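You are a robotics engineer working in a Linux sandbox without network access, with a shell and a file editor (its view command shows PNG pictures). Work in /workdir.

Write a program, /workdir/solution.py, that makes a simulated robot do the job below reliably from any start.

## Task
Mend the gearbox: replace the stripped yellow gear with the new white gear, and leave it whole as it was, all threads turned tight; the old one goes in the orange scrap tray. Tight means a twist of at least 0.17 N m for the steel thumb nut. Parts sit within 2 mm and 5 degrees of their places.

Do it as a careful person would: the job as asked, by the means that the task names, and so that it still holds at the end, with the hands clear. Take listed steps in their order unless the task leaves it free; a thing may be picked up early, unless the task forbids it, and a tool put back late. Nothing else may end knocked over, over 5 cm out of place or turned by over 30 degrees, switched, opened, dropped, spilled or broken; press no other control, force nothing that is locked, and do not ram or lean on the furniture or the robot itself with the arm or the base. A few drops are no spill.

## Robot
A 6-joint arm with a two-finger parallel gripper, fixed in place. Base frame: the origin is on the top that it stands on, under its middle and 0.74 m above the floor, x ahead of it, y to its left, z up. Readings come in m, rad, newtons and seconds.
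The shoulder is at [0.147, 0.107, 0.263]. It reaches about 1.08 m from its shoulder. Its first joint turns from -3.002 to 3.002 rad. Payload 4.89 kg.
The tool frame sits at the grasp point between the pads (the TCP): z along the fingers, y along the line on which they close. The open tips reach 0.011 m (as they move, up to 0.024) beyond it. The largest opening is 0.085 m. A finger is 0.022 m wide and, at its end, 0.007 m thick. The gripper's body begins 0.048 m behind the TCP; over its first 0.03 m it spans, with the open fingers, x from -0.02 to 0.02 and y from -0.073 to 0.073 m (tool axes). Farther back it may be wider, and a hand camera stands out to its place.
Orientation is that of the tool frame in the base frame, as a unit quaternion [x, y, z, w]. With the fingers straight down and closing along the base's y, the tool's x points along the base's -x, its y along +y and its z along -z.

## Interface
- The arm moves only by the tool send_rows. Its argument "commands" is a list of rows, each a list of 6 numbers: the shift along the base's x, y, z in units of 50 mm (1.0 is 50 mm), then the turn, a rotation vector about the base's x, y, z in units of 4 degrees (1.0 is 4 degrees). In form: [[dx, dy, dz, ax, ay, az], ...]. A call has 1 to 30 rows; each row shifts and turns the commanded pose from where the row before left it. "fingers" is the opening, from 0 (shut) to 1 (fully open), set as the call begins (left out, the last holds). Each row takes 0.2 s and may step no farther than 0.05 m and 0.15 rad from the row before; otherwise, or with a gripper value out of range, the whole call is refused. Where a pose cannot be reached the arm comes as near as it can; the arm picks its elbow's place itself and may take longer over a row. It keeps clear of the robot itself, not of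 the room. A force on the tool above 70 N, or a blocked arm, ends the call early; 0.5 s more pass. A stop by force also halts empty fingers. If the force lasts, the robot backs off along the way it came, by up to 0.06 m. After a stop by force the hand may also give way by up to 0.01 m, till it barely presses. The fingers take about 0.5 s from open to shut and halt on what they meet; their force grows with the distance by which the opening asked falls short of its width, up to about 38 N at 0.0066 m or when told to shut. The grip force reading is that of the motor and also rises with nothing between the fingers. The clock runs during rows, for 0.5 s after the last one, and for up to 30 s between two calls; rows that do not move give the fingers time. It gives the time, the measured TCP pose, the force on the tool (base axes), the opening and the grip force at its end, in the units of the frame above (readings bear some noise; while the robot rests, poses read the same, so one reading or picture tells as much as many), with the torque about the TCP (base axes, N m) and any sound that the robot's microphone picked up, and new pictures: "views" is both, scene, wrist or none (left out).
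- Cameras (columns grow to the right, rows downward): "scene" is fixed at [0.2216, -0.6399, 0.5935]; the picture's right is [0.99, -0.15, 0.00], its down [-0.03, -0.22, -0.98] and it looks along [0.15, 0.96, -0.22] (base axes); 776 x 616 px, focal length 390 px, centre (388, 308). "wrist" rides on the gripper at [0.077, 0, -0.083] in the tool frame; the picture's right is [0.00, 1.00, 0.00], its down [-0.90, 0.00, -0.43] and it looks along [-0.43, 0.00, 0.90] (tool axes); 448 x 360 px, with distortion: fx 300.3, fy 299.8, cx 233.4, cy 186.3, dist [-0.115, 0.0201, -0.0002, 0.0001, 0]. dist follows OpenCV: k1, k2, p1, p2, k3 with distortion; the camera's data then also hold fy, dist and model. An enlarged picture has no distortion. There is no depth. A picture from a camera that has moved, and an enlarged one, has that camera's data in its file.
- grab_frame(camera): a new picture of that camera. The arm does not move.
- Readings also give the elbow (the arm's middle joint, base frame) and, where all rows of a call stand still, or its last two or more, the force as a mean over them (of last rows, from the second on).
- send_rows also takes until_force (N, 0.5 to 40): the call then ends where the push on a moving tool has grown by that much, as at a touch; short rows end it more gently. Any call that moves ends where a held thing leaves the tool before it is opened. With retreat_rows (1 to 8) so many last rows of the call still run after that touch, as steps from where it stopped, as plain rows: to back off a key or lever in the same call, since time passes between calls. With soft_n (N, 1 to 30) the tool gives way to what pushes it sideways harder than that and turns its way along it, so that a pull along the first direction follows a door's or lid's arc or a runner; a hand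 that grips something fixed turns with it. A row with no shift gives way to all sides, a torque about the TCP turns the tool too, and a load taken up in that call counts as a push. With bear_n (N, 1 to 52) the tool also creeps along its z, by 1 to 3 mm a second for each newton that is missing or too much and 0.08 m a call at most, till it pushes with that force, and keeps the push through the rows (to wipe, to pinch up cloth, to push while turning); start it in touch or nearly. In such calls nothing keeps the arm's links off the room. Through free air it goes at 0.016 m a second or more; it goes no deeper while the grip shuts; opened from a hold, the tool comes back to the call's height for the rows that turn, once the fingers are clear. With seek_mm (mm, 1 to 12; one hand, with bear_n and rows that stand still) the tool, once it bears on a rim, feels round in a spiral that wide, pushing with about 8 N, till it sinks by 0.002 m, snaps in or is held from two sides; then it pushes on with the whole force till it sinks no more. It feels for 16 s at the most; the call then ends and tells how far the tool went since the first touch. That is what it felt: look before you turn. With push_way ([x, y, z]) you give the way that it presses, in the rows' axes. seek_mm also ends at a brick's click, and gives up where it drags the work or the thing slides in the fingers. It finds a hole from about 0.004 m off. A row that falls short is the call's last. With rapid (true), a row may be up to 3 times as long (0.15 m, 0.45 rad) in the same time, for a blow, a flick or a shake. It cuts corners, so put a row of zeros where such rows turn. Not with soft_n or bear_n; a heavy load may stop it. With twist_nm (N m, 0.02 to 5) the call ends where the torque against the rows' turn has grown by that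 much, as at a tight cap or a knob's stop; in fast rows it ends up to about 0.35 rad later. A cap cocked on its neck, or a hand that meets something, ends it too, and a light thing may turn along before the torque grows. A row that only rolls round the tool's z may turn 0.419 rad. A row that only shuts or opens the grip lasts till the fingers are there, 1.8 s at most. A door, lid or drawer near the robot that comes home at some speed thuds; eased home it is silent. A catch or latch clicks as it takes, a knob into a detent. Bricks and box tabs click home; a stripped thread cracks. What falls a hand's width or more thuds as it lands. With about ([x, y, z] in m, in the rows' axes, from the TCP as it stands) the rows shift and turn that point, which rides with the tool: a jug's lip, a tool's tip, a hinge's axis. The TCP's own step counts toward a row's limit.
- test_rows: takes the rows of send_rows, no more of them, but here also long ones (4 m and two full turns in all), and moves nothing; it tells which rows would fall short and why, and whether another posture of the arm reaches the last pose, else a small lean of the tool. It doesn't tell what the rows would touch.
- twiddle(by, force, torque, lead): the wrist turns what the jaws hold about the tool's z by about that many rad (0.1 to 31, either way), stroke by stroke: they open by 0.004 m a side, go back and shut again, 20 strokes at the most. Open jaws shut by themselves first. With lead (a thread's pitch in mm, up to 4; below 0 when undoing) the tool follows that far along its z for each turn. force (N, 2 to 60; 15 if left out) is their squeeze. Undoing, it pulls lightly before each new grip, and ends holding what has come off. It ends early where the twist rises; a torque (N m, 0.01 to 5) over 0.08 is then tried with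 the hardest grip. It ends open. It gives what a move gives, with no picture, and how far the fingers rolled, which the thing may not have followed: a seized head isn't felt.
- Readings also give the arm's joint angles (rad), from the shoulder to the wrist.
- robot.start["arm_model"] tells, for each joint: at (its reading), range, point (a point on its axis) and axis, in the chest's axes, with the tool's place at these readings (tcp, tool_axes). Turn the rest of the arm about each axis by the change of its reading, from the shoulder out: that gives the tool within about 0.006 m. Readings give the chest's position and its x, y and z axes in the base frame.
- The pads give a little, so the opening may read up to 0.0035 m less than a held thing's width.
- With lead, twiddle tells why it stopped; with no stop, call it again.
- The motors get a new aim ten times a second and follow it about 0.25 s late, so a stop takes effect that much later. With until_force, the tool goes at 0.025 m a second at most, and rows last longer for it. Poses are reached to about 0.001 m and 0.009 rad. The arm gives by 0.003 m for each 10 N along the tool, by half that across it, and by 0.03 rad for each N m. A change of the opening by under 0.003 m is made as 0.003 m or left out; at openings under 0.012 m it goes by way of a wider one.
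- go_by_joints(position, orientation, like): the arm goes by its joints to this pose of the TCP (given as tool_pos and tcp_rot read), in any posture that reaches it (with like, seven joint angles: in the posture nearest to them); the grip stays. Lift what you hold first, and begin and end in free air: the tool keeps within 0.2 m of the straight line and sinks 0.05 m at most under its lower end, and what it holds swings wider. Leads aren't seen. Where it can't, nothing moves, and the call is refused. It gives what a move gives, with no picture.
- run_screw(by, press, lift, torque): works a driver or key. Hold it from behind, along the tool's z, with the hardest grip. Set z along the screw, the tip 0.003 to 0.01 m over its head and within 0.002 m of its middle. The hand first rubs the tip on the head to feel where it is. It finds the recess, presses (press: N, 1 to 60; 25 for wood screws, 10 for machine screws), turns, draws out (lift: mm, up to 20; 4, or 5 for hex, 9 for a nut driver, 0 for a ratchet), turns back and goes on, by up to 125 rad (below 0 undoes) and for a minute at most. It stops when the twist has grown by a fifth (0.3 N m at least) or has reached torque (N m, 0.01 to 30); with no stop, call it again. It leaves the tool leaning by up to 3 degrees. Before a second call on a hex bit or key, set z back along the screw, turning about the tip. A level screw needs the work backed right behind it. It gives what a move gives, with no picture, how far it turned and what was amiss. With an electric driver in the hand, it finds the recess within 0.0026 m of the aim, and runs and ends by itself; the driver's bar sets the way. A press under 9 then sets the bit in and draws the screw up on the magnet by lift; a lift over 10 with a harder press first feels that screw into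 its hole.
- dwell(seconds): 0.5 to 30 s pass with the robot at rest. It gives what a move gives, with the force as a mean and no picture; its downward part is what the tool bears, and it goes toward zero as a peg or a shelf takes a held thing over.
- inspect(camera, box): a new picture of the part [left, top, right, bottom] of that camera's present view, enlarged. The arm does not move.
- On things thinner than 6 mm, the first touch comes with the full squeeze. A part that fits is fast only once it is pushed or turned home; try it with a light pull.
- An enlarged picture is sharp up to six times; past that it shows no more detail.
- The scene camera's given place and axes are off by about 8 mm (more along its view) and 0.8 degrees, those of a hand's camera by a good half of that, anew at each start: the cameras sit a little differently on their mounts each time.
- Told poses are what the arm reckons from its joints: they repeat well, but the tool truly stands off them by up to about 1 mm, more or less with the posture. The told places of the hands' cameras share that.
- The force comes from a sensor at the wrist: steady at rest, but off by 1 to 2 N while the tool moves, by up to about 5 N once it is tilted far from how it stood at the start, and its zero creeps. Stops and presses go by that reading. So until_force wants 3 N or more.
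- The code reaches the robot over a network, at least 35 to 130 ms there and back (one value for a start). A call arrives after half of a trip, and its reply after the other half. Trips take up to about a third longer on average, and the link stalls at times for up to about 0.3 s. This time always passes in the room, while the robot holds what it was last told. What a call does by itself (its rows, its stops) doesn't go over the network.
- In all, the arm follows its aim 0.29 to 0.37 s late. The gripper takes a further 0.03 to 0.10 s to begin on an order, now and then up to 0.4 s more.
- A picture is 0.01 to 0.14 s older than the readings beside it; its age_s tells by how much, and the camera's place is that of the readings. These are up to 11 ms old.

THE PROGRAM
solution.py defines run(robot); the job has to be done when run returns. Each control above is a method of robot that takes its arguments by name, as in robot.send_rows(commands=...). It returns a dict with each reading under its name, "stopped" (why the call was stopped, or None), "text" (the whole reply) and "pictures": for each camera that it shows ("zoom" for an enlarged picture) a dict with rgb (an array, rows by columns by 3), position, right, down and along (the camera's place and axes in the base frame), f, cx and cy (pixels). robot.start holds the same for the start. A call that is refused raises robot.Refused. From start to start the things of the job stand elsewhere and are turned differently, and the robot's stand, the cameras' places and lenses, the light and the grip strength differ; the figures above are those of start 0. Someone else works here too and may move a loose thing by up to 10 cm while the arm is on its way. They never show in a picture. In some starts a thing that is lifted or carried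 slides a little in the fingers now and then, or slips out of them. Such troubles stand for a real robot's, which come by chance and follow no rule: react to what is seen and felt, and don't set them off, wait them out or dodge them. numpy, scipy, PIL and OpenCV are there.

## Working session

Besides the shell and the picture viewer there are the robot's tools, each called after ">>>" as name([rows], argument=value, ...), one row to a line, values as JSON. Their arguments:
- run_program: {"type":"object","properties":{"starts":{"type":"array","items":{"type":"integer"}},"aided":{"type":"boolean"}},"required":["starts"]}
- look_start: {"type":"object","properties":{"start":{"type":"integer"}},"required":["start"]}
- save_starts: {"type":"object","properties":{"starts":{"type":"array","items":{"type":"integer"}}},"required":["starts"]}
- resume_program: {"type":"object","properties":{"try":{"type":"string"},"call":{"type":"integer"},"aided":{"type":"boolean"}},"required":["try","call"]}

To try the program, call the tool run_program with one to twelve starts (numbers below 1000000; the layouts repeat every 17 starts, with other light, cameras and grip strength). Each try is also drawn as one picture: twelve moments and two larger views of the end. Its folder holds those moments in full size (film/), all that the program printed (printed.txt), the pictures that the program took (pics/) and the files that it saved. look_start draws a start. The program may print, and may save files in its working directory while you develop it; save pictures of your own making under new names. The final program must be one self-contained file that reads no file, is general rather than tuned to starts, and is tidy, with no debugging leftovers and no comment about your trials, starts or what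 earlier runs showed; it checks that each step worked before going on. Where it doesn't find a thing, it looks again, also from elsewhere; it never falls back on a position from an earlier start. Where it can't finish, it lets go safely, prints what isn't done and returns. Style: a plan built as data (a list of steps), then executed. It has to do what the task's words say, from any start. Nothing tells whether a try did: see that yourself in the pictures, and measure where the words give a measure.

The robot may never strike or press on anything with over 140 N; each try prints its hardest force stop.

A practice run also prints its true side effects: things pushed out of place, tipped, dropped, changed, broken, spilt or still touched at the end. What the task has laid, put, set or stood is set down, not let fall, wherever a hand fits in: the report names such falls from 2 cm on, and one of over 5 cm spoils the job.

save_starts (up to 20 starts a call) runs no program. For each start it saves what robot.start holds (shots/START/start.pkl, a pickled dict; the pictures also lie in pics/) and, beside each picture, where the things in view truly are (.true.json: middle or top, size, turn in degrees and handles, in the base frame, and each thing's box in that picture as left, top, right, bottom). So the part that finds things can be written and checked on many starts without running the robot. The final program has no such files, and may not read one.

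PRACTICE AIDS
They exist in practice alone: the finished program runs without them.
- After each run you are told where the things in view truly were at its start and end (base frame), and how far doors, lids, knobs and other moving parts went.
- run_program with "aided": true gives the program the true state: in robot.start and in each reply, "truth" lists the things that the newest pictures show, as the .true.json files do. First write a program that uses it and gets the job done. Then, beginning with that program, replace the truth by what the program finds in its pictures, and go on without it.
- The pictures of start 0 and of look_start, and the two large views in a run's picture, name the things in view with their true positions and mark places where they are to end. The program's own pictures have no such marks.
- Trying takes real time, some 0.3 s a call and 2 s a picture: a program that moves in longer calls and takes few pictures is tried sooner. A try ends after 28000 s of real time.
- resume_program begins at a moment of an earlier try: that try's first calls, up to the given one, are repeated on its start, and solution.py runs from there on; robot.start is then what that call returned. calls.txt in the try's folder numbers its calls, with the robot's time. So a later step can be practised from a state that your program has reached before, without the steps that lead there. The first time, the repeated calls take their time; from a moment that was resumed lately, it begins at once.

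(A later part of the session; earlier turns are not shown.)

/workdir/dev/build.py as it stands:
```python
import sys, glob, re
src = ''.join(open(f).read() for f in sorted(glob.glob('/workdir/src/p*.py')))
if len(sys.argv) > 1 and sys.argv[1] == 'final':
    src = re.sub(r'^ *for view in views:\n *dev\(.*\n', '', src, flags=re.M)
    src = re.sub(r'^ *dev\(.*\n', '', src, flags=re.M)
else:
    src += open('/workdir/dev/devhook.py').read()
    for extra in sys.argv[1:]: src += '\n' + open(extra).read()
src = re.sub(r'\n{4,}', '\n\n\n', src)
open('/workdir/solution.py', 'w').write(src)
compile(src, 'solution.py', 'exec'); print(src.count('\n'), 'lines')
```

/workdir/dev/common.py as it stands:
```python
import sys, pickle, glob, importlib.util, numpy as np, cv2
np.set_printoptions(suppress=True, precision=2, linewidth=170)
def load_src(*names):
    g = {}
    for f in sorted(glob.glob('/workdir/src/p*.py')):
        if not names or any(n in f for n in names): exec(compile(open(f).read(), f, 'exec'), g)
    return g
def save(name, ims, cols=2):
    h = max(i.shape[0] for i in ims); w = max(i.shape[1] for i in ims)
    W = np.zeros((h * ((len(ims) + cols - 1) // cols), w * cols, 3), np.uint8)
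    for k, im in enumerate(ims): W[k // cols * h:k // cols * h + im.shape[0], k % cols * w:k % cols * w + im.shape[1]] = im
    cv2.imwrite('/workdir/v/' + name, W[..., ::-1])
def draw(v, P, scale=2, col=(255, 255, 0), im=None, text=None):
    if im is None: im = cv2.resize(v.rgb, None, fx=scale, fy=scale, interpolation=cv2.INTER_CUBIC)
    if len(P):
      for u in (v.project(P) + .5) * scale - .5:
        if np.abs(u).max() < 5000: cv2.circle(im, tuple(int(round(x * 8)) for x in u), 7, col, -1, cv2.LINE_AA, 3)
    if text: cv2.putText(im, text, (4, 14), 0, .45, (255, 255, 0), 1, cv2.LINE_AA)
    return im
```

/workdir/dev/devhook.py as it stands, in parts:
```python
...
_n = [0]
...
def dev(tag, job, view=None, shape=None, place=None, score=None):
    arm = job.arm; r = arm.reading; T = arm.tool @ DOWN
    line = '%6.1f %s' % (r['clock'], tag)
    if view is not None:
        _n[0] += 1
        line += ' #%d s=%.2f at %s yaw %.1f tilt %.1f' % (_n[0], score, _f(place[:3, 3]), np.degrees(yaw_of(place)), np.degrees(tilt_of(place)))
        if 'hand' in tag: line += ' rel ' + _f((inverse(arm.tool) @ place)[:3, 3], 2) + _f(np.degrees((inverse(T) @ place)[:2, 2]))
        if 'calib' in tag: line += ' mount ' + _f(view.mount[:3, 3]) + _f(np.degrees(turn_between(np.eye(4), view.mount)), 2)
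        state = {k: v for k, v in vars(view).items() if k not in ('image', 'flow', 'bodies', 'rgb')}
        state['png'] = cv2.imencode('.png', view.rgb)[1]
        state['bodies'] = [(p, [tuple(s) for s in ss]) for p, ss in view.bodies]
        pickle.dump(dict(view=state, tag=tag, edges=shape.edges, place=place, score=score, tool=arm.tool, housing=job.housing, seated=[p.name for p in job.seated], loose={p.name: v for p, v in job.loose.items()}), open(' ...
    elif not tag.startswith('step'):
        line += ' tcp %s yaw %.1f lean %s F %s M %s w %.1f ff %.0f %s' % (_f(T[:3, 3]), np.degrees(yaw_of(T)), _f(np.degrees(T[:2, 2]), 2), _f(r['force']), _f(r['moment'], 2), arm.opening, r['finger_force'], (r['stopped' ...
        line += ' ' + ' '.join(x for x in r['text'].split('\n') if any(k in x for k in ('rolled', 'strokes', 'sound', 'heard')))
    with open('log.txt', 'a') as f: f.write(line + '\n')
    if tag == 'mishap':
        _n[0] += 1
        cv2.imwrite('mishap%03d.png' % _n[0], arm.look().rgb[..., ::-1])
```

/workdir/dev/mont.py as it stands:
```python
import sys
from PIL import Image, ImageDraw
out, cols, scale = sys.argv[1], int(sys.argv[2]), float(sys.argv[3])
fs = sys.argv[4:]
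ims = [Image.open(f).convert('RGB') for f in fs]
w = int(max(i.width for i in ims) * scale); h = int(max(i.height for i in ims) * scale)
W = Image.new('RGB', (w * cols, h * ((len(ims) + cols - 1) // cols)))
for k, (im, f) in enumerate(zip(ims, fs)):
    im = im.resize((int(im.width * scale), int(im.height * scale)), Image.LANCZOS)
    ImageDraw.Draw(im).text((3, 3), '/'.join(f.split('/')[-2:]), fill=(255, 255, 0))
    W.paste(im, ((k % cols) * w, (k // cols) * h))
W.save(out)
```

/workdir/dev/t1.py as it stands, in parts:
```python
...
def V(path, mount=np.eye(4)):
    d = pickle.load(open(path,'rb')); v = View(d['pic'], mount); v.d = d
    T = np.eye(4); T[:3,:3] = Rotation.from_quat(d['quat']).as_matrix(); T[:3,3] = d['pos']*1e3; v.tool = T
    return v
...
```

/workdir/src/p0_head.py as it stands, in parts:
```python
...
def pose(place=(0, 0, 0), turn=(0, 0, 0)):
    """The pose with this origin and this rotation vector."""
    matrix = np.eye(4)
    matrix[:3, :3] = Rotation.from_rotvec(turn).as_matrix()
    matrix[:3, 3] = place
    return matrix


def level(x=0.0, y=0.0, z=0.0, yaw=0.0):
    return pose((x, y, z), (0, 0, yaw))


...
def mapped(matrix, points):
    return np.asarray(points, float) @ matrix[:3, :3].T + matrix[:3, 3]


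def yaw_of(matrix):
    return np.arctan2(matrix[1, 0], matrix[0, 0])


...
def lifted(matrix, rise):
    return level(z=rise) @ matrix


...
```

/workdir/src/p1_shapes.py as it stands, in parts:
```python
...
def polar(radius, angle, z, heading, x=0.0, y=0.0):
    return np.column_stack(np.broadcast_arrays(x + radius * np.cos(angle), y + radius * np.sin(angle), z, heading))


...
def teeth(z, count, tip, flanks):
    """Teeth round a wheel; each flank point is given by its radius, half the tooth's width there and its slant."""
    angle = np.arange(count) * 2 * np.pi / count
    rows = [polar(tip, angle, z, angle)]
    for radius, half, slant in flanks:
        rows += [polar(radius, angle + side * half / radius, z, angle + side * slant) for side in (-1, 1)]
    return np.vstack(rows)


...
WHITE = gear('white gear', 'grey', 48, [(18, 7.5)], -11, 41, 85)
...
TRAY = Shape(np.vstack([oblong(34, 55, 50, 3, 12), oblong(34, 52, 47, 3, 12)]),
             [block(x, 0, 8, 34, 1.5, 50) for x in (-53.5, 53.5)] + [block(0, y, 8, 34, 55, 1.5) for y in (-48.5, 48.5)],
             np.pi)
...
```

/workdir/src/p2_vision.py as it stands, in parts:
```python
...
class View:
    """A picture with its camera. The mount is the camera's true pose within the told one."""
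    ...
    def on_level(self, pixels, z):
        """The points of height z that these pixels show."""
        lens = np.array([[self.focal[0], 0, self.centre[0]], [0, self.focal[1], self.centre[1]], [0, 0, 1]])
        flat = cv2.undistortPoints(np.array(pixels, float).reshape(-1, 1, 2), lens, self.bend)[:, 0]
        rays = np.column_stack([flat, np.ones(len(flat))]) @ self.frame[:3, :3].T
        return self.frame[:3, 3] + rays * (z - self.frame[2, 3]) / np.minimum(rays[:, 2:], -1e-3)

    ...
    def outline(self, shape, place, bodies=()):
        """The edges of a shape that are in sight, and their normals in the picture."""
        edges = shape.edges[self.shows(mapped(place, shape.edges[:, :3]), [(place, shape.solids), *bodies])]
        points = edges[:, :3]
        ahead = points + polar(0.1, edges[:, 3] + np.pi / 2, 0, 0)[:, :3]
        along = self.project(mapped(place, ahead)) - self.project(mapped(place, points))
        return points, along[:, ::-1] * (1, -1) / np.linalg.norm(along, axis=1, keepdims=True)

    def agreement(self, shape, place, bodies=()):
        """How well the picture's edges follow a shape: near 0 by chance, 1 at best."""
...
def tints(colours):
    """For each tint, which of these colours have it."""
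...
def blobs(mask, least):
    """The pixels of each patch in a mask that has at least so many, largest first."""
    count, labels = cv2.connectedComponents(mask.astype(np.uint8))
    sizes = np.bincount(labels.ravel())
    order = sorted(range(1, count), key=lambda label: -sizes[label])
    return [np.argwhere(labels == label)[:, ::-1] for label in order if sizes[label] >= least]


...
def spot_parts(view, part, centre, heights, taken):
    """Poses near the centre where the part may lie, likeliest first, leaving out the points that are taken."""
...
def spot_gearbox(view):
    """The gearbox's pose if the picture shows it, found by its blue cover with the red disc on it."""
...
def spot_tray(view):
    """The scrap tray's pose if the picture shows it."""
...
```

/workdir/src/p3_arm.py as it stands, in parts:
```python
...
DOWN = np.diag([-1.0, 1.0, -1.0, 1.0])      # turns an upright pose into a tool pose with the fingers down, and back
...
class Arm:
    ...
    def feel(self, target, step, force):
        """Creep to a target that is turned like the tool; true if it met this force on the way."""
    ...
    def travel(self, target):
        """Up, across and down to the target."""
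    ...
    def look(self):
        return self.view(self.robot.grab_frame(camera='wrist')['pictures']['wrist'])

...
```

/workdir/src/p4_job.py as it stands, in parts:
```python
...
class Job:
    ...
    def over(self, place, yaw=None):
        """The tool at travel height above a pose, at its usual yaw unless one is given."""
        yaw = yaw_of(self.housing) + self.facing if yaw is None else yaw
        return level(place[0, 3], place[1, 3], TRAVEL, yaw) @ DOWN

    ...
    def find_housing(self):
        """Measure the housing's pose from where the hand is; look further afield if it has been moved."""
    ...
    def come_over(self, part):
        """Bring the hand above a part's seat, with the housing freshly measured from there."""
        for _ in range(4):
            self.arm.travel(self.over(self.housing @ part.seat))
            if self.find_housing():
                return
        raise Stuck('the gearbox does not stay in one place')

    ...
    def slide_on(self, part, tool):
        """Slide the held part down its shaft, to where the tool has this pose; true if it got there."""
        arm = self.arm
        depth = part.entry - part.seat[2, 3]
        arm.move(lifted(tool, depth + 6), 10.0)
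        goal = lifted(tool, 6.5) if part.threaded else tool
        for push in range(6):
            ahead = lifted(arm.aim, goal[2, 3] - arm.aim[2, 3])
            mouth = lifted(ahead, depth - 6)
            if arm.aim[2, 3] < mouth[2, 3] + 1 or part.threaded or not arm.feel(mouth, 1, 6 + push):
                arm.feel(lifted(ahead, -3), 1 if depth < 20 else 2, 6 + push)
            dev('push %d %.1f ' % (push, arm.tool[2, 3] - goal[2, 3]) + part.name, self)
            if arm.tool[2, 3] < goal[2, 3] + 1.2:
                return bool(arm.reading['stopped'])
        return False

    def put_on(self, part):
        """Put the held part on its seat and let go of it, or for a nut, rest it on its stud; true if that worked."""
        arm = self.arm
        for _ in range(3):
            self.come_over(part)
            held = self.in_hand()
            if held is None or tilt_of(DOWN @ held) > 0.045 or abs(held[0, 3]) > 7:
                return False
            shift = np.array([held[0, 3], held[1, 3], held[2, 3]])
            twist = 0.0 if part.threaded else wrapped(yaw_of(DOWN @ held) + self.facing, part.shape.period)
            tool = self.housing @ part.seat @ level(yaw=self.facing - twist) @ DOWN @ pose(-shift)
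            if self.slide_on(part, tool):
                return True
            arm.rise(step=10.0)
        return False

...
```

```bash
cd /workdir; python - <<'EOF'
s = open('src/p1_shapes.py').read()
s = s.replace("    angle = np.arange(count) * 2 * np.pi / count\n    rows = [polar(tip", "    angle = (np.arange(count) + 0.375) * 2 * np.pi / count\n    rows = [polar(tip")
open('src/p1_shapes.py','w').write(s)
s = open('src/p4_job.py').read()
s = s.replace('''        for _ in range(4):
            self.arm.travel(self.over(self.housing @ part.seat))
            if self.find_housing():
                return
''','''        ahead = np.cos(self.facing)
        station = level(ahead * min(ahead * part.seat[0, 3], -11))      # from here the camera sees the near end too
        for _ in range(4):
            self.arm.travel(self.over(self.housing @ station))
            if self.find_housing():
                return self.arm.travel(self.over(self.housing @ part.seat))
''').replace('with the housing freshly measured from there.', 'measuring the housing afresh on the way.')
s = s.replace("arm.feel(lifted(ahead, -3), 1 if", "arm.feel(lifted(ahead, -4), 1 if")
s = s.replace('''            shift = np.array([held[0, 3], held[1, 3], held[2, 3]])
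''','').replace("@ DOWN @ pose(-shift)", "@ DOWN @ pose(-held[:3, 3])")
open('src/p4_job.py','w').write(s)
s = open('dev/devhook.py').read()
s = s.replace('''        cv2.imwrite('mishap%03d.png' % _n[0], arm.look().rgb[..., ::-1])
''','''        rep = job.robot.grab_frame(camera='wrist')
        cv2.imwrite('mishap%03d.png' % _n[0], rep['pictures']['wrist']['rgb'][..., ::-1])
        with open('log.txt', 'a') as f:
            for t in rep.get('truth') or []: f.write('        truth %s %s yaw %s tilt %s\\n' % (t['name'], t.get('centre'), t.get('yaw'), t.get('tilt')))
''')
open('dev/devhook.py','w').write(s)
EOF
python dev/build.py; cd dev; cat > t5.py <<'EOF'
from common import *
import time, json
globals().update(load_src('p0','p1','p2'))
for f in sorted(glob.glob('../shots/*/start.pkl'), key=lambda f:int(f.split('/')[2])):
    d = pickle.load(open(f,'rb')); scene = View(d['pictures']['scene'], np.eye(4))
    B = blobs(tints(scene.image)['green'], 800)[:3]
    print(f.split('/')[2], [(len(b), np.median(scene.on_level(b, 8),axis=0)[:2].round().tolist()) for b in B], end=' | ')
print()
from t1 import V
for st in (1,4,5,7,15,27):
    M,H = pickle.load(open(f'mount008_{st}.pkl','rb'))
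    t=time.time(); v = V(f'../runs/008_start{st}/cal0.pkl'); G = spot_gearbox(v); t1=time.time()-t
    v = V(f'../runs/008_start{st}/cal2.pkl', M); T = spot_tray(v)
    print(st, G[:3,3], np.degrees(yaw_of(G)), '%.1fs'%t1, T[:3,3], np.degrees(yaw_of(T)), v.agreement(TRAY,T))
    v = V(f'../runs/008_start{st}/cal1.pkl', M); t=time.time()
    S = spot_parts(v, WHITE, mapped(H,(200,0,0)), (8,45,80), [])
    print('    ', [s[:3,3].round().tolist() for s in S[:3]], [t['centre'] for t in v.d['truth'] if 'white' in t['name']], '%.1fs'%(time.time()-t))
v = V(f'../runs/008_start27/cal2.pkl', M)
save('a.png', [draw(v, mapped(T, v.outline(TRAY,T)[0]), 2)], 1)
EOF
python t5.py
```

```text
1174 lines
0 [(25455, [521.0, -12.0]), (3299, [1008.0, 303.0]), (980, [122.0, 318.0])] | 1 [(25157, [497.0, 13.0]), (1896, [988.0, 300.0]), (1108, [38.0, 354.0])] | 2 [(11293, [462.0, 9.0]), (916, [1035.0, 300.0])] | 3 [(11716, [490.0, 13.0])] | 4 [(17311, [473.0, 30.0])] | 5 [(11453, [465.0, 17.0]), (837, [1025.0, 290.0])] | 6 [(23637, [474.0, 2.0])] | 7 [(21446, [510.0, 20.0])] | 8 [(18256, [515.0, -11.0])] | 9 [(13622, [514.0, 7.0])] | 10 [(37967, [84.0, -508.0]), (2729, [245.0, -937.0]), (1092, [275.0, 36.0])] | 11 [(11354, [510.0, 10.0]), (811, [988.0, 279.0])] | 12 [(13146, [468.0, 10.0])] | 13 [(18781, [473.0, -17.0])] | 14 [(12588, [559.0, -8.0]), (996, [977.0, 222.0])] | 15 [(8304, [482.0, 28.0])] | 16 [(24483, [483.0, 8.0])] | 17 [(21305, [494.0, 15.0]), (1169, [1001.0, 260.0])] | 18 [(14224, [426.0, 31.0])] | 19 [(16894, [482.0, -5.0])] | 20 [(15487, [444.0, 40.0])] | 21 [(22834, [509.0, 87.0]), (6392, [101.0, 272.0]), (3973, [1010.0, 305.0])] | 25 [(14781, [503.0, 17.0])] | 27 [(27781, [73.0, -524.0]), (1916, [248.0, -949.0]), (1285, [327.0, -22.0])] | 31 [(14602, [446.0, 26.0])] | 32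 [(19266, [507.0, -17.0])] | 33 [(10582, [472.0, 35.0])] | 44 [(23095, [99.0, -617.0]), (818, [-1772.0, -90.0])] | 61 [(53566, [34.0, -530.0]), (5322, [313.0, -16.0]), (5003, [310.0, -956.0])] | 1000 [(14478, [494.0, -1.0]), (893, [1012.0, 239.0])] | 1001 [(20495, [595.0, -4.0]), (4465, [940.0, 273.0]), (1608, [36.0, 330.0])] | 1002 [(18795, [456.0, 3.0]), (2135, [969.0, 284.0])] | 1003 [(18525, [553.0, 0.0]), (2564, [1005.0, 292.0]), (848, [121.0, 373.0])] | 50010 [(21594, [498.0, -1.0])] | 123456 [(9439, [438.0, -0.0])] | 777777 [(36931, [97.0, -561.0])] | 999999 [(17635, [413.0, 3.0])] | 
1 [548.27  95.57   0.  ] 0.003102224700756784 3.0s [304.84 163.72   0.  ] -0.045598179518666675 0.9856647437233964
     [[841.0, 91.0, 8.0], [565.0, 94.0, 80.0], [593.0, 94.0, 8.0]] [[0.842, 0.092, 0.017]] 0.3s
4 [539.5  103.98   0.  ] 0.23403400205768946 2.3s [304.95 164.56   0.  ] 0.04933823315710535 0.9802540348775025
     [[865.0, 122.0, 8.0], [855.0, 117.0, 8.0], [751.0, 290.0, 8.0]] [[0.864, 0.122, 0.015]] 0.3s
5 [545.78  98.74   0.  ] -0.12310700119364067 2.2s [304.67 163.72   0.  ] 0.13497610798246454 0.9782099853300742
     [[702.0, 44.0, 8.0], [565.0, 92.0, 80.0], [707.0, 53.0, 8.0]] [[0.702, 0.045, 0.017]] 0.3s
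7 [539.96  99.84   0.  ] -0.00854048099808011 3.1s [304.32 164.08   0.  ] 0.13230333623173743 0.9499460151909354
     [[812.0, 121.0, 8.0], [551.0, 95.0, 45.0], [605.0, 100.0, 45.0]] [[0.813, 0.121, 0.017]] 0.3s
15 [550.35  97.34   0.  ] 0.19699937147116955 3.4s [304.87 165.41   0.  ] 0.0993424492503102 0.9723194685003477
     [[686.0, 42.0, 8.0], [565.0, 95.0, 80.0], [595.0, 97.0, 8.0]] [[0.687, 0.042, 0.017]] 0.3s
27 [  99.11 -495.72    0.  ] -89.35724473579624 3.6s [ 166.07 -254.69    0.  ] -90.02074075938533 0.9066850630534823
     [[83.0, -679.0, 8.0], [96.0, -515.0, 80.0], [97.0, -544.0, 8.0]] [[0.082, -0.68, 0.017]] 0.4s
```

>>> run_program(starts=[0,4,10], aided=true)

```text
start 0: the program ran to its end; ended at 1308 s after 403 calls; force stops 0; side effects: none; picture: runs/010_start0/film.png
truly, at the start (base frame, m): new white gear middle [0.695, 0.044, 0.017], turned 160.0 degrees; black gear middle [0.564, 0.095, 0.059], turned 0.0 degrees; aluminium gear middle [0.534, 0.095, 0.068], turned 0.0 degrees; steel output gear middle [0.564, 0.095, 0.082], turned 0.0 degrees; blue gear cover middle [0.545, 0.095, 0.082], turned 0.0 degrees; red output disc middle [0.564, 0.095, 0.092], turned 0.0 degrees; steel thumb nut middle [0.485, 0.095, 0.093], turned 0.0 degrees; steel thumb nut middle [0.605, 0.095, 0.093], turned 0.0 degrees; stripped yellow gear middle [0.534, 0.095, 0.05], turned 0.0 degrees; gear scrap top [0.305, 0.165, 0.012], turned 0.0 degrees; gearbox housing middle [0.545, 0.095, 0.053], turned 0.0 degrees; green work board middle [0.545, 0.075, 0.009], turned 0.0 degrees
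truly, at the end (base frame, m): new white gear middle [0.532, 0.097, 0.05], turned 158.0 degrees; black gear middle [0.563, 0.097, 0.059], turned 0.0 degrees; aluminium gear middle [0.532, 0.097, 0.068], turned 0.0 degrees; steel output gear middle [0.563, 0.097, 0.082], turned 0.0 degrees; blue gear cover middle [0.543, 0.098, 0.082], turned 0.0 degrees; red output disc middle [0.563, 0.097, 0.092], turned 0.0 degrees; steel thumb nut middle [0.484, 0.097, 0.093], turned -99.0 degrees; steel thumb nut middle [0.604, 0.097, 0.093], turned -96.0 degrees; stripped yellow gear middle [0.302, 0.165, 0.021], turned 1.0 degrees; gear scrap top [0.305, 0.165, 0.012], turned 0.0 degrees; gearbox housing middle [0.544, 0.097, 0.053], turned 0.0 degrees; green work board middle [0.545, 0.075, 0.009], turned 0.0 degrees; gearbox leaflet middle [0.536, 0.359, 0.133], turned 0.0 degrees; orange scrap tray middle [0.305, 0.165, 0.021], turned 0.0 degrees
The gearbox is mended.

start 4: the program ran to its end; ended at 1323 s after 408 calls; force stops 0; side effects: none; picture: runs/010_start4/film.png
truly, at the start (base frame, m): new white gear middle [0.864, 0.122, 0.015], turned 55.0 degrees; black gear middle [0.564, 0.095, 0.059], turned 0.0 degrees; aluminium gear middle [0.534, 0.095, 0.068], turned 0.0 degrees; steel output gear middle [0.564, 0.095, 0.082], turned 0.0 degrees; blue gear cover middle [0.545, 0.095, 0.082], turned 0.0 degrees; red output disc middle [0.564, 0.095, 0.092], turned 0.0 degrees; steel thumb nut middle [0.485, 0.095, 0.093], turned 0.0 degrees; steel thumb nut middle [0.605, 0.095, 0.093], turned 0.0 degrees; stripped yellow gear middle [0.534, 0.095, 0.05], turned 0.0 degrees; gear scrap top [0.305, 0.165, 0.012], turned 0.0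 degrees; gearbox housing middle [0.545, 0.095, 0.053], turned 0.0 degrees; green work board middle [0.545, 0.075, 0.009], turned 0.0 degrees
truly, at the end (base frame, m): new white gear middle [0.532, 0.095, 0.05], turned 53.0 degrees; black gear middle [0.562, 0.095, 0.059], turned 0.0 degrees; aluminium gear middle [0.532, 0.095, 0.068], turned 0.0 degrees; steel output gear middle [0.562, 0.095, 0.082], turned 0.0 degrees; blue gear cover middle [0.543, 0.095, 0.082], turned -1.0 degrees; red output disc middle [0.562, 0.095, 0.092], turned 0.0 degrees; steel thumb nut middle [0.483, 0.095, 0.093], turned -105.0 degrees; steel thumb nut middle [0.603, 0.094, 0.093], turned -108.0 degrees; stripped yellow gear middle [0.304, 0.165, 0.021], turned 0.0 degrees; gear scrap top [0.305, 0.165, 0.012], turned 0.0 degrees; gearbox housing middle [0.543, 0.095, 0.053], turned 0.0 degrees; green work board middle [0.545, 0.075, 0.009], turned 0.0 degrees; gearbox leaflet middle [0.62, 0.347, 0.133], turned 0.0 degrees; orange scrap tray middle [0.305, 0.165, 0.021], turned 0.0 degrees
The gearbox is mended.

start 10: the program ran to its end; ended at 29 s after 27 calls; force stops 0; side effects: none; picture: runs/010_start10/film.png
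truly, at the start (base frame, m): new white gear middle [0.082, -0.68, 0.017], turned 102.0 degrees; black gear middle [0.095, -0.514, 0.059], turned -90.0 degrees; aluminium gear middle [0.095, -0.484, 0.068], turned -90.0 degrees; steel output gear middle [0.095, -0.514, 0.082], turned -90.0 degrees; blue gear cover middle [0.095, -0.495, 0.082], turned -90.0 degrees; red output disc middle [0.095, -0.514, 0.092], turned -90.0 degrees; steel thumb nut middle [0.095, -0.435, 0.093], turned -90.0 degrees; steel thumb nut middle [0.095, -0.555, 0.093], turned -90.0 degrees; gear scrap top [0.165, -0.255, 0.012], turned -90.0 degrees
truly, at the end (base frame, m): new white gear middle [0.082, -0.68, 0.017], turned 102.0 degrees; black gear middle [0.095, -0.514, 0.059], turned -90.0 degrees; aluminium gear middle [0.095, -0.484, 0.068], turned -90.0 degrees; steel output gear middle [0.095, -0.514, 0.082], turned -90.0 degrees; blue gear cover middle [0.095, -0.495, 0.082], turned -90.0 degrees; red output disc middle [0.095, -0.514, 0.092], turned -90.0 degrees; steel thumb nut middle [0.095, -0.435, 0.093], turned -90.0 degrees; steel thumb nut middle [0.095, -0.555, 0.093], turned -90.0 degrees; stripped yellow gear middle [0.095, -0.484, 0.05], turned -90.0 degrees; gear scrap top [0.165, -0.255, 0.012], turned -90.0 degrees
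Gave up: the gearbox is not to be seen. Not done: find the gearbox; measure the wrist camera on it; map the board and find the scrap tray; find the white gear; take the red disc off; take the second thumb nut off; take the first thumb nut off; take the blue cover off; take the steel gear off; take the aluminium gear off; take the black gear off; put the yellow gear in the scrap tray; put the white gear on; put the black gear on; put the aluminium gear on; put the steel gear on; put the blue cover on; put the first thumb nut on; put the second thumb nut on; put the red disc on; draw the hand back
```

```bash
cd /workdir; ls runs/010_start10/pics | head -30; python dev/mont.py v/a.png 4 0.8 $(ls runs/010_start10/pics/*wrist.png | head -4); cut -c1-215 runs/010_start0/log.txt | grep -v 'housing #' | sed 's/stopped in row/row/; s/: the force on the tool changed.*//'
```

```text
000_scene.json
000_scene.png
000_wrist.json
000_wrist.png
003_wrist.json
003_wrist.png
008_wrist.json
008_wrist.png
010_wrist.json
010_wrist.png
013_wrist.json
013_wrist.png
017_wrist.json
017_wrist.png
025_wrist.json
025_wrist.png
029_wrist.json
029_wrist.png
032_wrist.json
032_wrist.png
   0.0 step find the gearbox
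   5.4 gearbox #1 s=0.00 at [548.5 96.0 0.0] yaw 0.1 tilt 0.0
   5.4 step measure the wrist camera on it
  31.1 calibrate #2 s=0.89 at [545.0 96.0 0.0] yaw -0.0 tilt 0.0 mount [3.6 -1.2 3.9][0.18 -0.34 -0.07]
  31.1 calibrate #3 s=0.89 at [545.0 96.0 0.0] yaw -0.0 tilt 0.0 mount [3.6 -1.2 3.9][0.18 -0.34 -0.07]
  31.1 calibrate #4 s=0.83 at [545.0 96.0 0.0] yaw -0.0 tilt 0.0 mount [3.6 -1.2 3.9][0.18 -0.34 -0.07]
  31.1 calibrate #5 s=0.91 at [545.0 96.0 0.0] yaw -0.0 tilt 0.0 mount [3.6 -1.2 3.9][0.18 -0.34 -0.07]
  31.1 calibrate #6 s=0.89 at [545.0 96.0 0.0] yaw -0.0 tilt 0.0 mount [3.6 -1.2 3.9][0.18 -0.34 -0.07]
  31.1 step map the board and find the scrap tray
  44.2 tray #7 s=0.99 at [304.8 165.7 0.0] yaw -0.0 tilt 0.0
  44.2 step find the white gear
  47.2 spots white gear #8 s=0.00 at [695.0 44.8 8.0] yaw 0.0 tilt 0.0
  47.2 examine white gear #9 s=0.99 at [694.5 44.9 8.0] yaw 2.2 tilt 0.0
  47.2 step take the red disc off
  51.7 examine red disc #11 s=0.92 at [564.2 96.2 87.0] yaw 0.1 tilt 0.0
  60.5 gripped red disc tcp [564.4 95.8 111.3] yaw 0.0 lean [-0.00 0.11] F [0.7 -1.6 0.8] M [-0.19 0.11 0.00] w 34.0 ff 38  
  72.1 touch 0.1 red disc tcp [565.0 -13.8 32.6] yaw 0.0 lean [-0.00 0.00] F [-0.3 0.4 1.4] M [-0.02 -0.01 0.00] w 34.0 ff 38 row 14
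  76.0 examine red disc #12 s=0.97 at [564.6 -13.3 8.0] yaw -0.1 tilt 0.0
  76.0 step take the second thumb nut off
  80.3 examine second thumb nut #14 s=0.91 at [605.1 96.3 86.0] yaw -0.7 tilt 0.0
 156.6 undo tcp [605.7 95.9 115.0] yaw 139.0 lean [0.47 -0.05] F [0.4 0.3 -0.3] M [-0.03 0.05 -0.01] w 35.2 ff 0  fingers rolled: -14.992 strokes: 6
 235.9 undo tcp [605.5 94.9 118.1] yaw 139.0 lean [-0.74 -0.34] F [0.3 0.9 0.6] M [-0.12 0.05 0.00] w 35.2 ff 0  fingers rolled: -14.992 strokes: 6
 286.4 undo tcp [605.3 95.7 123.7] yaw 150.1 lean [-0.08 0.14] F [-0.4 0.9 -1.0] M [-0.12 -0.06 -0.01] w 23.2 ff 38 it has come off its thread and is still held fingers rolled: -8.901 strokes: 4
 286.4 gripped second thumb nut tcp [605.3 95.7 123.7] yaw 150.1 lean [-0.08 0.14] F [-0.4 0.9 -1.0] M [-0.12 -0.06 -0.01] w 23.2 ff 38 it has come off its thread and is still held fingers rolled: -8.901 strokes: 4
 301.9 touch 0.9 second thumb nut tcp [686.3 156.5 35.3] yaw -0.1 lean [-0.34 -0.11] F [0.8 0.8 0.3] M [-0.12 0.13 0.01] w 23.2 ff 38 row 15
 305.9 examine second thumb nut #18 s=0.99 at [686.7 157.1 8.0] yaw -5.2 tilt 0.0
 305.9 step take the first thumb nut off
 310.2 examine first thumb nut #20 s=0.91 at [485.9 96.1 86.0] yaw -0.5 tilt 0.0
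 385.4 undo tcp [484.9 95.3 115.1] yaw 138.8 lean [0.39 -0.27] F [0.3 0.8 -1.1] M [-0.11 0.05 0.00] w 35.2 ff 0  fingers rolled: -14.992 strokes: 6
 465.9 undo tcp [484.9 95.4 116.8] yaw 139.1 lean [0.23 0.28] F [0.6 2.0 -0.1] M [-0.28 0.08 -0.01] w 35.2 ff 0  fingers rolled: -14.992 strokes: 6
 515.8 undo tcp [484.4 95.4 124.0] yaw 149.7 lean [-0.40 -0.60] F [-0.1 1.3 -0.8] M [-0.20 -0.03 -0.02] w 23.2 ff 38 it has come off its thread and is still held fingers rolled: -8.901 strokes: 4
 515.8 gripped first thumb nut tcp [484.4 95.4 124.0] yaw 149.7 lean [-0.40 -0.60] F [-0.1 1.3 -0.8] M [-0.20 -0.03 -0.02] w 23.2 ff 38 it has come off its thread and is still held fingers rolled: -8.901 strokes: 4
 530.9 touch -0.2 first thumb nut tcp [404.7 94.6 34.2] yaw 0.2 lean [-0.11 -0.00] F [0.4 1.8 -0.4] M [-0.26 0.06 0.00] w 23.2 ff 38 row 14
 534.8 examine first thumb nut #24 s=0.99 at [405.2 95.7 8.0] yaw -4.1 tilt 0.0
 534.8 step take the blue cover off
 539.0 examine blue cover #26 s=0.90 at [544.7 96.4 78.0] yaw 0.1 tilt 0.0
 547.8 gripped blue cover tcp [545.0 96.0 102.8] yaw 0.2 lean [0.23 0.00] F [1.1 1.6 -0.4] M [-0.25 0.18 0.00] w 30.0 ff 38  
 557.9 touch 8.5 blue cover tcp [524.9 -14.0 41.4] yaw -0.3 lean [-0.34 0.34] F [0.2 1.1 0.7] M [-0.18 -0.02 0.01] w 30.0 ff 37 row 6
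 561.6 examine blue cover #27 s=0.99 at [524.9 -13.3 14.8] yaw -0.3 tilt 4.6
 561.6 step take the steel gear off
 565.7 examine steel gear #29 s=0.79 at [563.9 96.7 68.0] yaw -0.2 tilt 0.0
 574.3 gripped steel gear tcp [564.2 95.8 92.3] yaw 0.2 lean [0.11 0.11] F [0.2 0.9 1.0] M [-0.15 0.03 0.01] w 39.2 ff 38  
 587.2 touch 0.3 steel gear tcp [645.5 -44.0 32.2] yaw 0.2 lean [0.11 0.11] F [-0.3 1.5 1.0] M [-0.25 -0.06 0.02] w 39.2 ff 38 row 14
 591.2 examine steel gear #30 s=0.92 at [645.2 -43.2 8.0] yaw -0.5 tilt 0.0
 591.2 step take the aluminium gear off
 595.5 examine aluminium gear #32 s=0.93 at [533.9 96.4 59.0] yaw -0.3 tilt 0.0
 604.4 gripped aluminium gear tcp [533.6 95.8 82.0] yaw 0.2 lean [-0.00 0.34] F [0.1 1.2 0.2] M [-0.19 0.01 0.00] w 43.2 ff 38  
 617.4 touch -0.4 aluminium gear tcp [395.1 15.6 30.9] yaw -0.3 lean [-0.23 0.12] F [-0.2 1.7 1.4] M [-0.26 -0.05 0.01] w 43.2 ff 37 row 14
 621.3 examine aluminium gear #33 s=0.99 at [394.8 16.7 8.0] yaw -0.6 tilt 0.0
 621.3 step take the black gear off
 625.6 examine black gear #35 s=0.82 at [563.8 96.6 50.0] yaw -0.2 tilt 0.0
 634.5 gripped black gear tcp [564.3 95.7 73.4] yaw -0.0 lean [-0.11 -0.11] F [0.0 -2.1 -0.2] M [-0.34 0.04 0.01] w 45.2 ff 38  
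 648.1 touch 0.4 black gear tcp [755.2 126.1 31.4] yaw 0.1 lean [-0.00 0.23] F [-0.3 1.0 1.2] M [-0.12 -0.05 0.00] w 45.2 ff 37 row 13
 652.1 examine black gear #36 s=0.84 at [754.7 127.2 8.0] yaw -3.1 tilt 0.0
 652.1 step put the yellow gear in the scrap tray
 657.0 examine yellow gear #38 s=0.67 at [533.8 96.7 41.0] yaw 0.1 tilt 0.0
 665.8 gripped yellow gear tcp [533.8 96.1 63.4] yaw 0.0 lean [-0.23 0.34] F [-0.4 -1.6 -0.3] M [-0.26 0.00 0.00] w 47.2 ff 38  
 672.1 tray #39 s=0.73 at [302.7 166.1 0.0] yaw -0.1 tilt 0.0
 681.1 touch 0.2 yellow gear tcp [302.3 165.9 34.9] yaw -0.0 lean [-0.23 -0.34] F [-0.2 -0.1 1.2] M [0.00 -0.06 0.00] w 47.2 ff 38 row 13
 685.0 examine yellow gear #40 s=0.74 at [302.2 166.6 12.0] yaw 0.2 tilt 0.0
 685.0 step put the white gear on
 689.2 examine white gear #41 s=0.99 at [694.8 45.2 8.0] yaw 2.1 tilt 0.0
 698.5 gripped white gear tcp [695.4 45.0 30.9] yaw -0.0 lean [0.00 0.23] F [0.2 1.2 -0.1] M [-0.20 -0.01 0.01] w 47.2 ff 37  
 706.7 in hand white gear #43 s=0.80 at [534.3 97.2 113.4] yaw 2.6 tilt 0.6 rel [-0.04 0.72 23.22][0.2 -0.4]
 717.4 push 0 -0.4 white gear tcp [534.1 95.6 63.8] yaw -1.8 lean [-0.11 0.23] F [0.0 1.8 2.4] M [-0.28 0.06 0.00] w 47.2 ff 38 row 23
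 724.2 examine white gear #45 s=0.95 at [533.4 96.3 41.0] yaw 0.3 tilt 0.0
 724.2 step put the black gear on
 727.2 examine black gear #46 s=0.84 at [754.7 127.3 8.0] yaw -3.1 tilt 0.0
 736.5 gripped black gear tcp [754.6 127.3 31.9] yaw 0.3 lean [-0.00 0.23] F [0.1 1.7 0.5] M [-0.27 0.02 0.00] w 45.2 ff 38  
 745.5 in hand black gear #48 s=0.74 at [565.2 97.2 112.8] yaw -3.2 tilt 0.9 rel [-0.67 1.03 24.16][0.5 -0.5]
 755.8 push 0 -0.6 black gear tcp [563.5 95.6 73.6] yaw 3.6 lean [-0.11 -0.00] F [0.9 1.1 2.2] M [-0.17 0.09 0.02] w 45.2 ff 38 row 21
 762.3 examine black gear #50 s=0.77 at [563.6 96.4 50.0] yaw -0.0 tilt 0.0
 762.3 step put the aluminium gear on
 765.1 examine aluminium gear #51 s=0.99 at [395.2 16.7 8.0] yaw -0.6 tilt 0.0
 774.5 gripped aluminium gear tcp [394.9 16.8 30.7] yaw 0.3 lean [-0.11 -0.00] F [0.8 1.3 0.7] M [-0.18 0.11 0.01] w 43.2 ff 37  
 782.6 in hand aluminium gear #53 s=0.83 at [534.4 97.2 112.7] yaw -0.6 tilt 0.3 rel [-0.74 0.89 23.49][0.4 0.1]
 791.2 push 0 -0.8 aluminium gear tcp [533.7 95.5 81.7] yaw 0.9 lean [-0.11 -0.00] F [0.1 0.7 1.2] M [-0.11 -0.02 0.01] w 43.2 ff 37 row 14
 797.7 examine aluminium gear #55 s=0.93 at [533.9 96.2 59.0] yaw -0.1 tilt 0.0
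 797.7 step put the steel gear on
 800.2 examine steel gear #56 s=0.92 at [644.9 -43.3 8.0] yaw -0.5 tilt 0.0
 809.4 gripped steel gear tcp [645.1 -43.1 31.9] yaw 0.3 lean [0.34 -0.11] F [-0.5 0.3 3.1] M [-0.02 0.03 0.01] w 39.2 ff 37  
 817.9 in hand steel gear #58 s=0.69 at [564.0 97.4 112.4] yaw -0.8 tilt 0.3 rel [0.15 1.18 24.11][-0.1 0.2]
 826.1 push 0 -0.1 steel gear tcp [564.0 95.8 92.0] yaw 0.8 lean [-0.11 -0.00] F [-0.1 0.8 1.1] M [-0.09 -0.01 0.02] w 39.2 ff 38 row 12
 832.6 examine steel gear #60 s=0.82 at [564.2 96.4 68.0] yaw 0.2 tilt 0.0
 832.6 step put the blue cover on
 834.8 examine blue cover #61 s=0.98 at [525.0 -13.2 14.8] yaw -0.2 tilt 4.6
 843.9 gripped blue cover tcp [522.8 -13.0 39.4] yaw -0.7 lean [-4.47 0.26] F [0.0 1.4 1.6] M [-0.21 -0.05 -0.01] w 30.0 ff 38  
 851.3 in hand blue cover #63 s=0.91 at [545.4 96.9 111.7] yaw 0.8 tilt 0.6 rel [-0.66 0.68 24.93][-0.6 0.1]
 860.6 push 0 -0.1 blue cover tcp [543.7 95.8 102.8] yaw -0.9 lean [0.23 0.23] F [-0.7 1.1 1.8] M [-0.17 -0.02 0.02] w 30.0 ff 38 row 18
 866.9 examine blue cover #65 s=0.91 at [544.3 96.5 78.0] yaw -0.4 tilt 0.0
 866.9 step put the first thumb nut on
 869.3 examine first thumb nut #66 s=0.99 at [405.0 95.3 8.0] yaw -4.1 tilt 0.0
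 878.5 gripped first thumb nut tcp [405.2 95.1 34.8] yaw 0.2 lean [-0.11 -0.34] F [0.9 0.8 0.6] M [-0.10 0.12 0.00] w 23.6 ff 37  
 885.9 in hand first thumb nut #68 s=0.87 at [485.3 97.3 109.9] yaw -4.1 tilt 1.1 rel [-0.04 1.17 26.25][0.1 -1.3]
 890.8 push 0 -0.4 first thumb nut tcp [484.7 95.8 118.4] yaw 0.2 lean [-0.12 0.34] F [0.2 1.5 0.9] M [-0.22 -0.02 0.01] w 23.2 ff 38 row 14
 941.6 do up tcp [484.3 95.2 116.5] yaw -139.1 lean [0.76 -0.08] F [-0.1 1.2 0.7] M [-0.16 -0.03 0.00] w 35.2 ff 0  fingers rolled: 14.992 strokes: 6
1005.5 do up tcp [484.4 97.2 113.8] yaw -139.9 lean [-0.26 0.39] F [0.0 0.7 0.2] M [-0.10 -0.02 0.01] w 35.2 ff 0  fingers rolled: 14.992 strokes: 6
1063.7 do up tcp [483.7 97.5 112.4] yaw 9.8 lean [-0.34 -0.03] F [0.3 1.3 0.0] M [-0.19 0.04 0.00] w 35.2 ff 0 the twist at the wrist rose to the torque asked for fingers rolled: 8.116 strokes: 6
1070.0 examine first thumb nut #72 s=0.92 at [483.3 98.0 86.0] yaw 2.3 tilt 0.0
1070.0 step put the second thumb nut on
1072.6 examine second thumb nut #73 s=0.99 at [686.6 157.4 8.0] yaw -5.2 tilt 0.0
1081.6 gripped second thumb nut tcp [686.7 157.3 34.7] yaw -0.3 lean [-0.23 0.00] F [0.4 2.1 0.8] M [-0.29 0.06 0.00] w 23.6 ff 38  
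1090.3 in hand second thumb nut #75 s=0.90 at [603.9 98.4 110.0] yaw -4.8 tilt 1.4 rel [-0.06 1.23 26.79][0.4 -1.1]
1095.5 push 0 -0.4 second thumb nut tcp [603.4 96.5 118.9] yaw -0.3 lean [-0.00 -0.11] F [-0.2 0.5 0.2] M [-0.10 -0.03 0.01] w 23.2 ff 38 row 16
1146.2 do up tcp [602.9 96.5 116.6] yaw -139.9 lean [0.17 0.55] F [0.3 1.5 0.1] M [-0.23 0.03 -0.01] w 35.2 ff 0  fingers rolled: 14.992 strokes: 6
1212.2 do up tcp [603.3 97.4 114.2] yaw -140.0 lean [0.54 0.20] F [1.0 1.3 0.1] M [-0.19 0.13 0.00] w 35.2 ff 0  fingers rolled: 14.992 strokes: 6
1262.7 do up tcp [603.8 97.6 112.4] yaw -46.7 lean [0.11 -0.05] F [1.2 1.7 0.5] M [-0.25 0.15 0.01] w 35.6 ff 0 the twist at the wrist rose to the torque asked for fingers rolled: 7.941 strokes: 5
1270.4 examine second thumb nut #79 s=0.92 at [603.8 98.1 86.0] yaw -7.0 tilt 0.0
1270.4 step put the red disc on
1272.5 examine red disc #80 s=0.97 at [564.9 -13.2 8.0] yaw -0.1 tilt 0.0
1281.8 gripped red disc tcp [565.1 -13.8 33.2] yaw -0.2 lean [-0.23 0.12] F [0.6 0.6 0.8] M [-0.08 0.06 0.01] w 34.0 ff 38  
1289.7 in hand red disc #82 s=0.92 at [563.7 99.3 111.6] yaw -0.0 tilt 0.4 rel [-0.40 0.90 25.95][0.7 -0.1]
1296.8 push 0 -0.7 red disc tcp [563.0 97.2 112.3] yaw -0.2 lean [-0.23 0.12] F [-0.1 0.7 0.5] M [-0.10 -0.03 0.01] w 34.0 ff 37 row 7
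1303.1 examine red disc #84 s=0.93 at [563.3 98.1 87.0] yaw 0.2 tilt 0.0
1303.1 step draw the hand back
```

View /workdir/v/a.png

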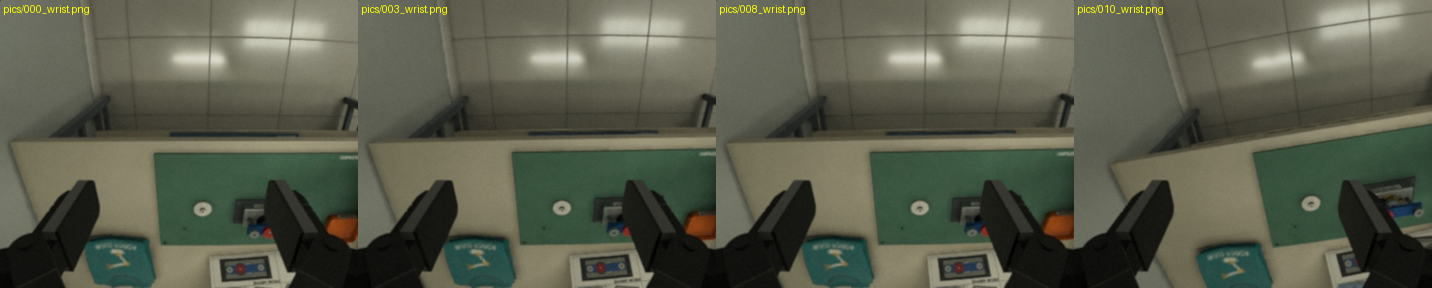

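```bash
cd /workdir; ls runs | tail -8; cat runs/010_start10/printed.txt | head -30; cut -c1-400 runs/010_start10/calls.txt | head -40
```

```text
009_start12
009_start3
009_start6
009_start8
009_start9
010_start0
010_start10
010_start4
Gave up: the gearbox is not to be seen. Not done: find the gearbox; measure the wrist camera on it; map the board and find the scrap tray; find the white gear; take the red disc off; take the second thumb nut off; take the first thumb nut off; take the blue cover off; take the steel gear off; take the aluminium gear off; take the black gear off; put the yellow gear in the scrap tray; put the white gear on; put the black gear on; put the aluminium gear on; put the steel gear on; put the blue cover on; put the first thumb nut on; put the second thumb nut on; put the red disc on; draw the hand back
1 1.7 s send_rows
2 2.9 s send_rows
3 3.0 s grab_frame
4 5.7 s send_rows
5 6.6 s send_rows
6 7.6 s send_rows
7 7.7 s grab_frame
8 10.7 s send_rows
9 10.8 s grab_frame
10 13.0 s send_rows
11 13.1 s grab_frame
12 15.6 s send_rows
13 16.6 s send_rows
14 16.7 s grab_frame
15 18.4 s send_rows
16 19.4 s send_rows
17 20.3 s send_rows
18 21.3 s send_rows
19 22.2 s send_rows
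20 23.2 s send_rows
21 23.3 s grab_frame
22 25.0 s send_rows
23 26.0 s send_rows
24 26.9 s send_rows
25 27.1 s grab_frame
26 28.9 s send_rows
27 29.1 s grab_frame
```

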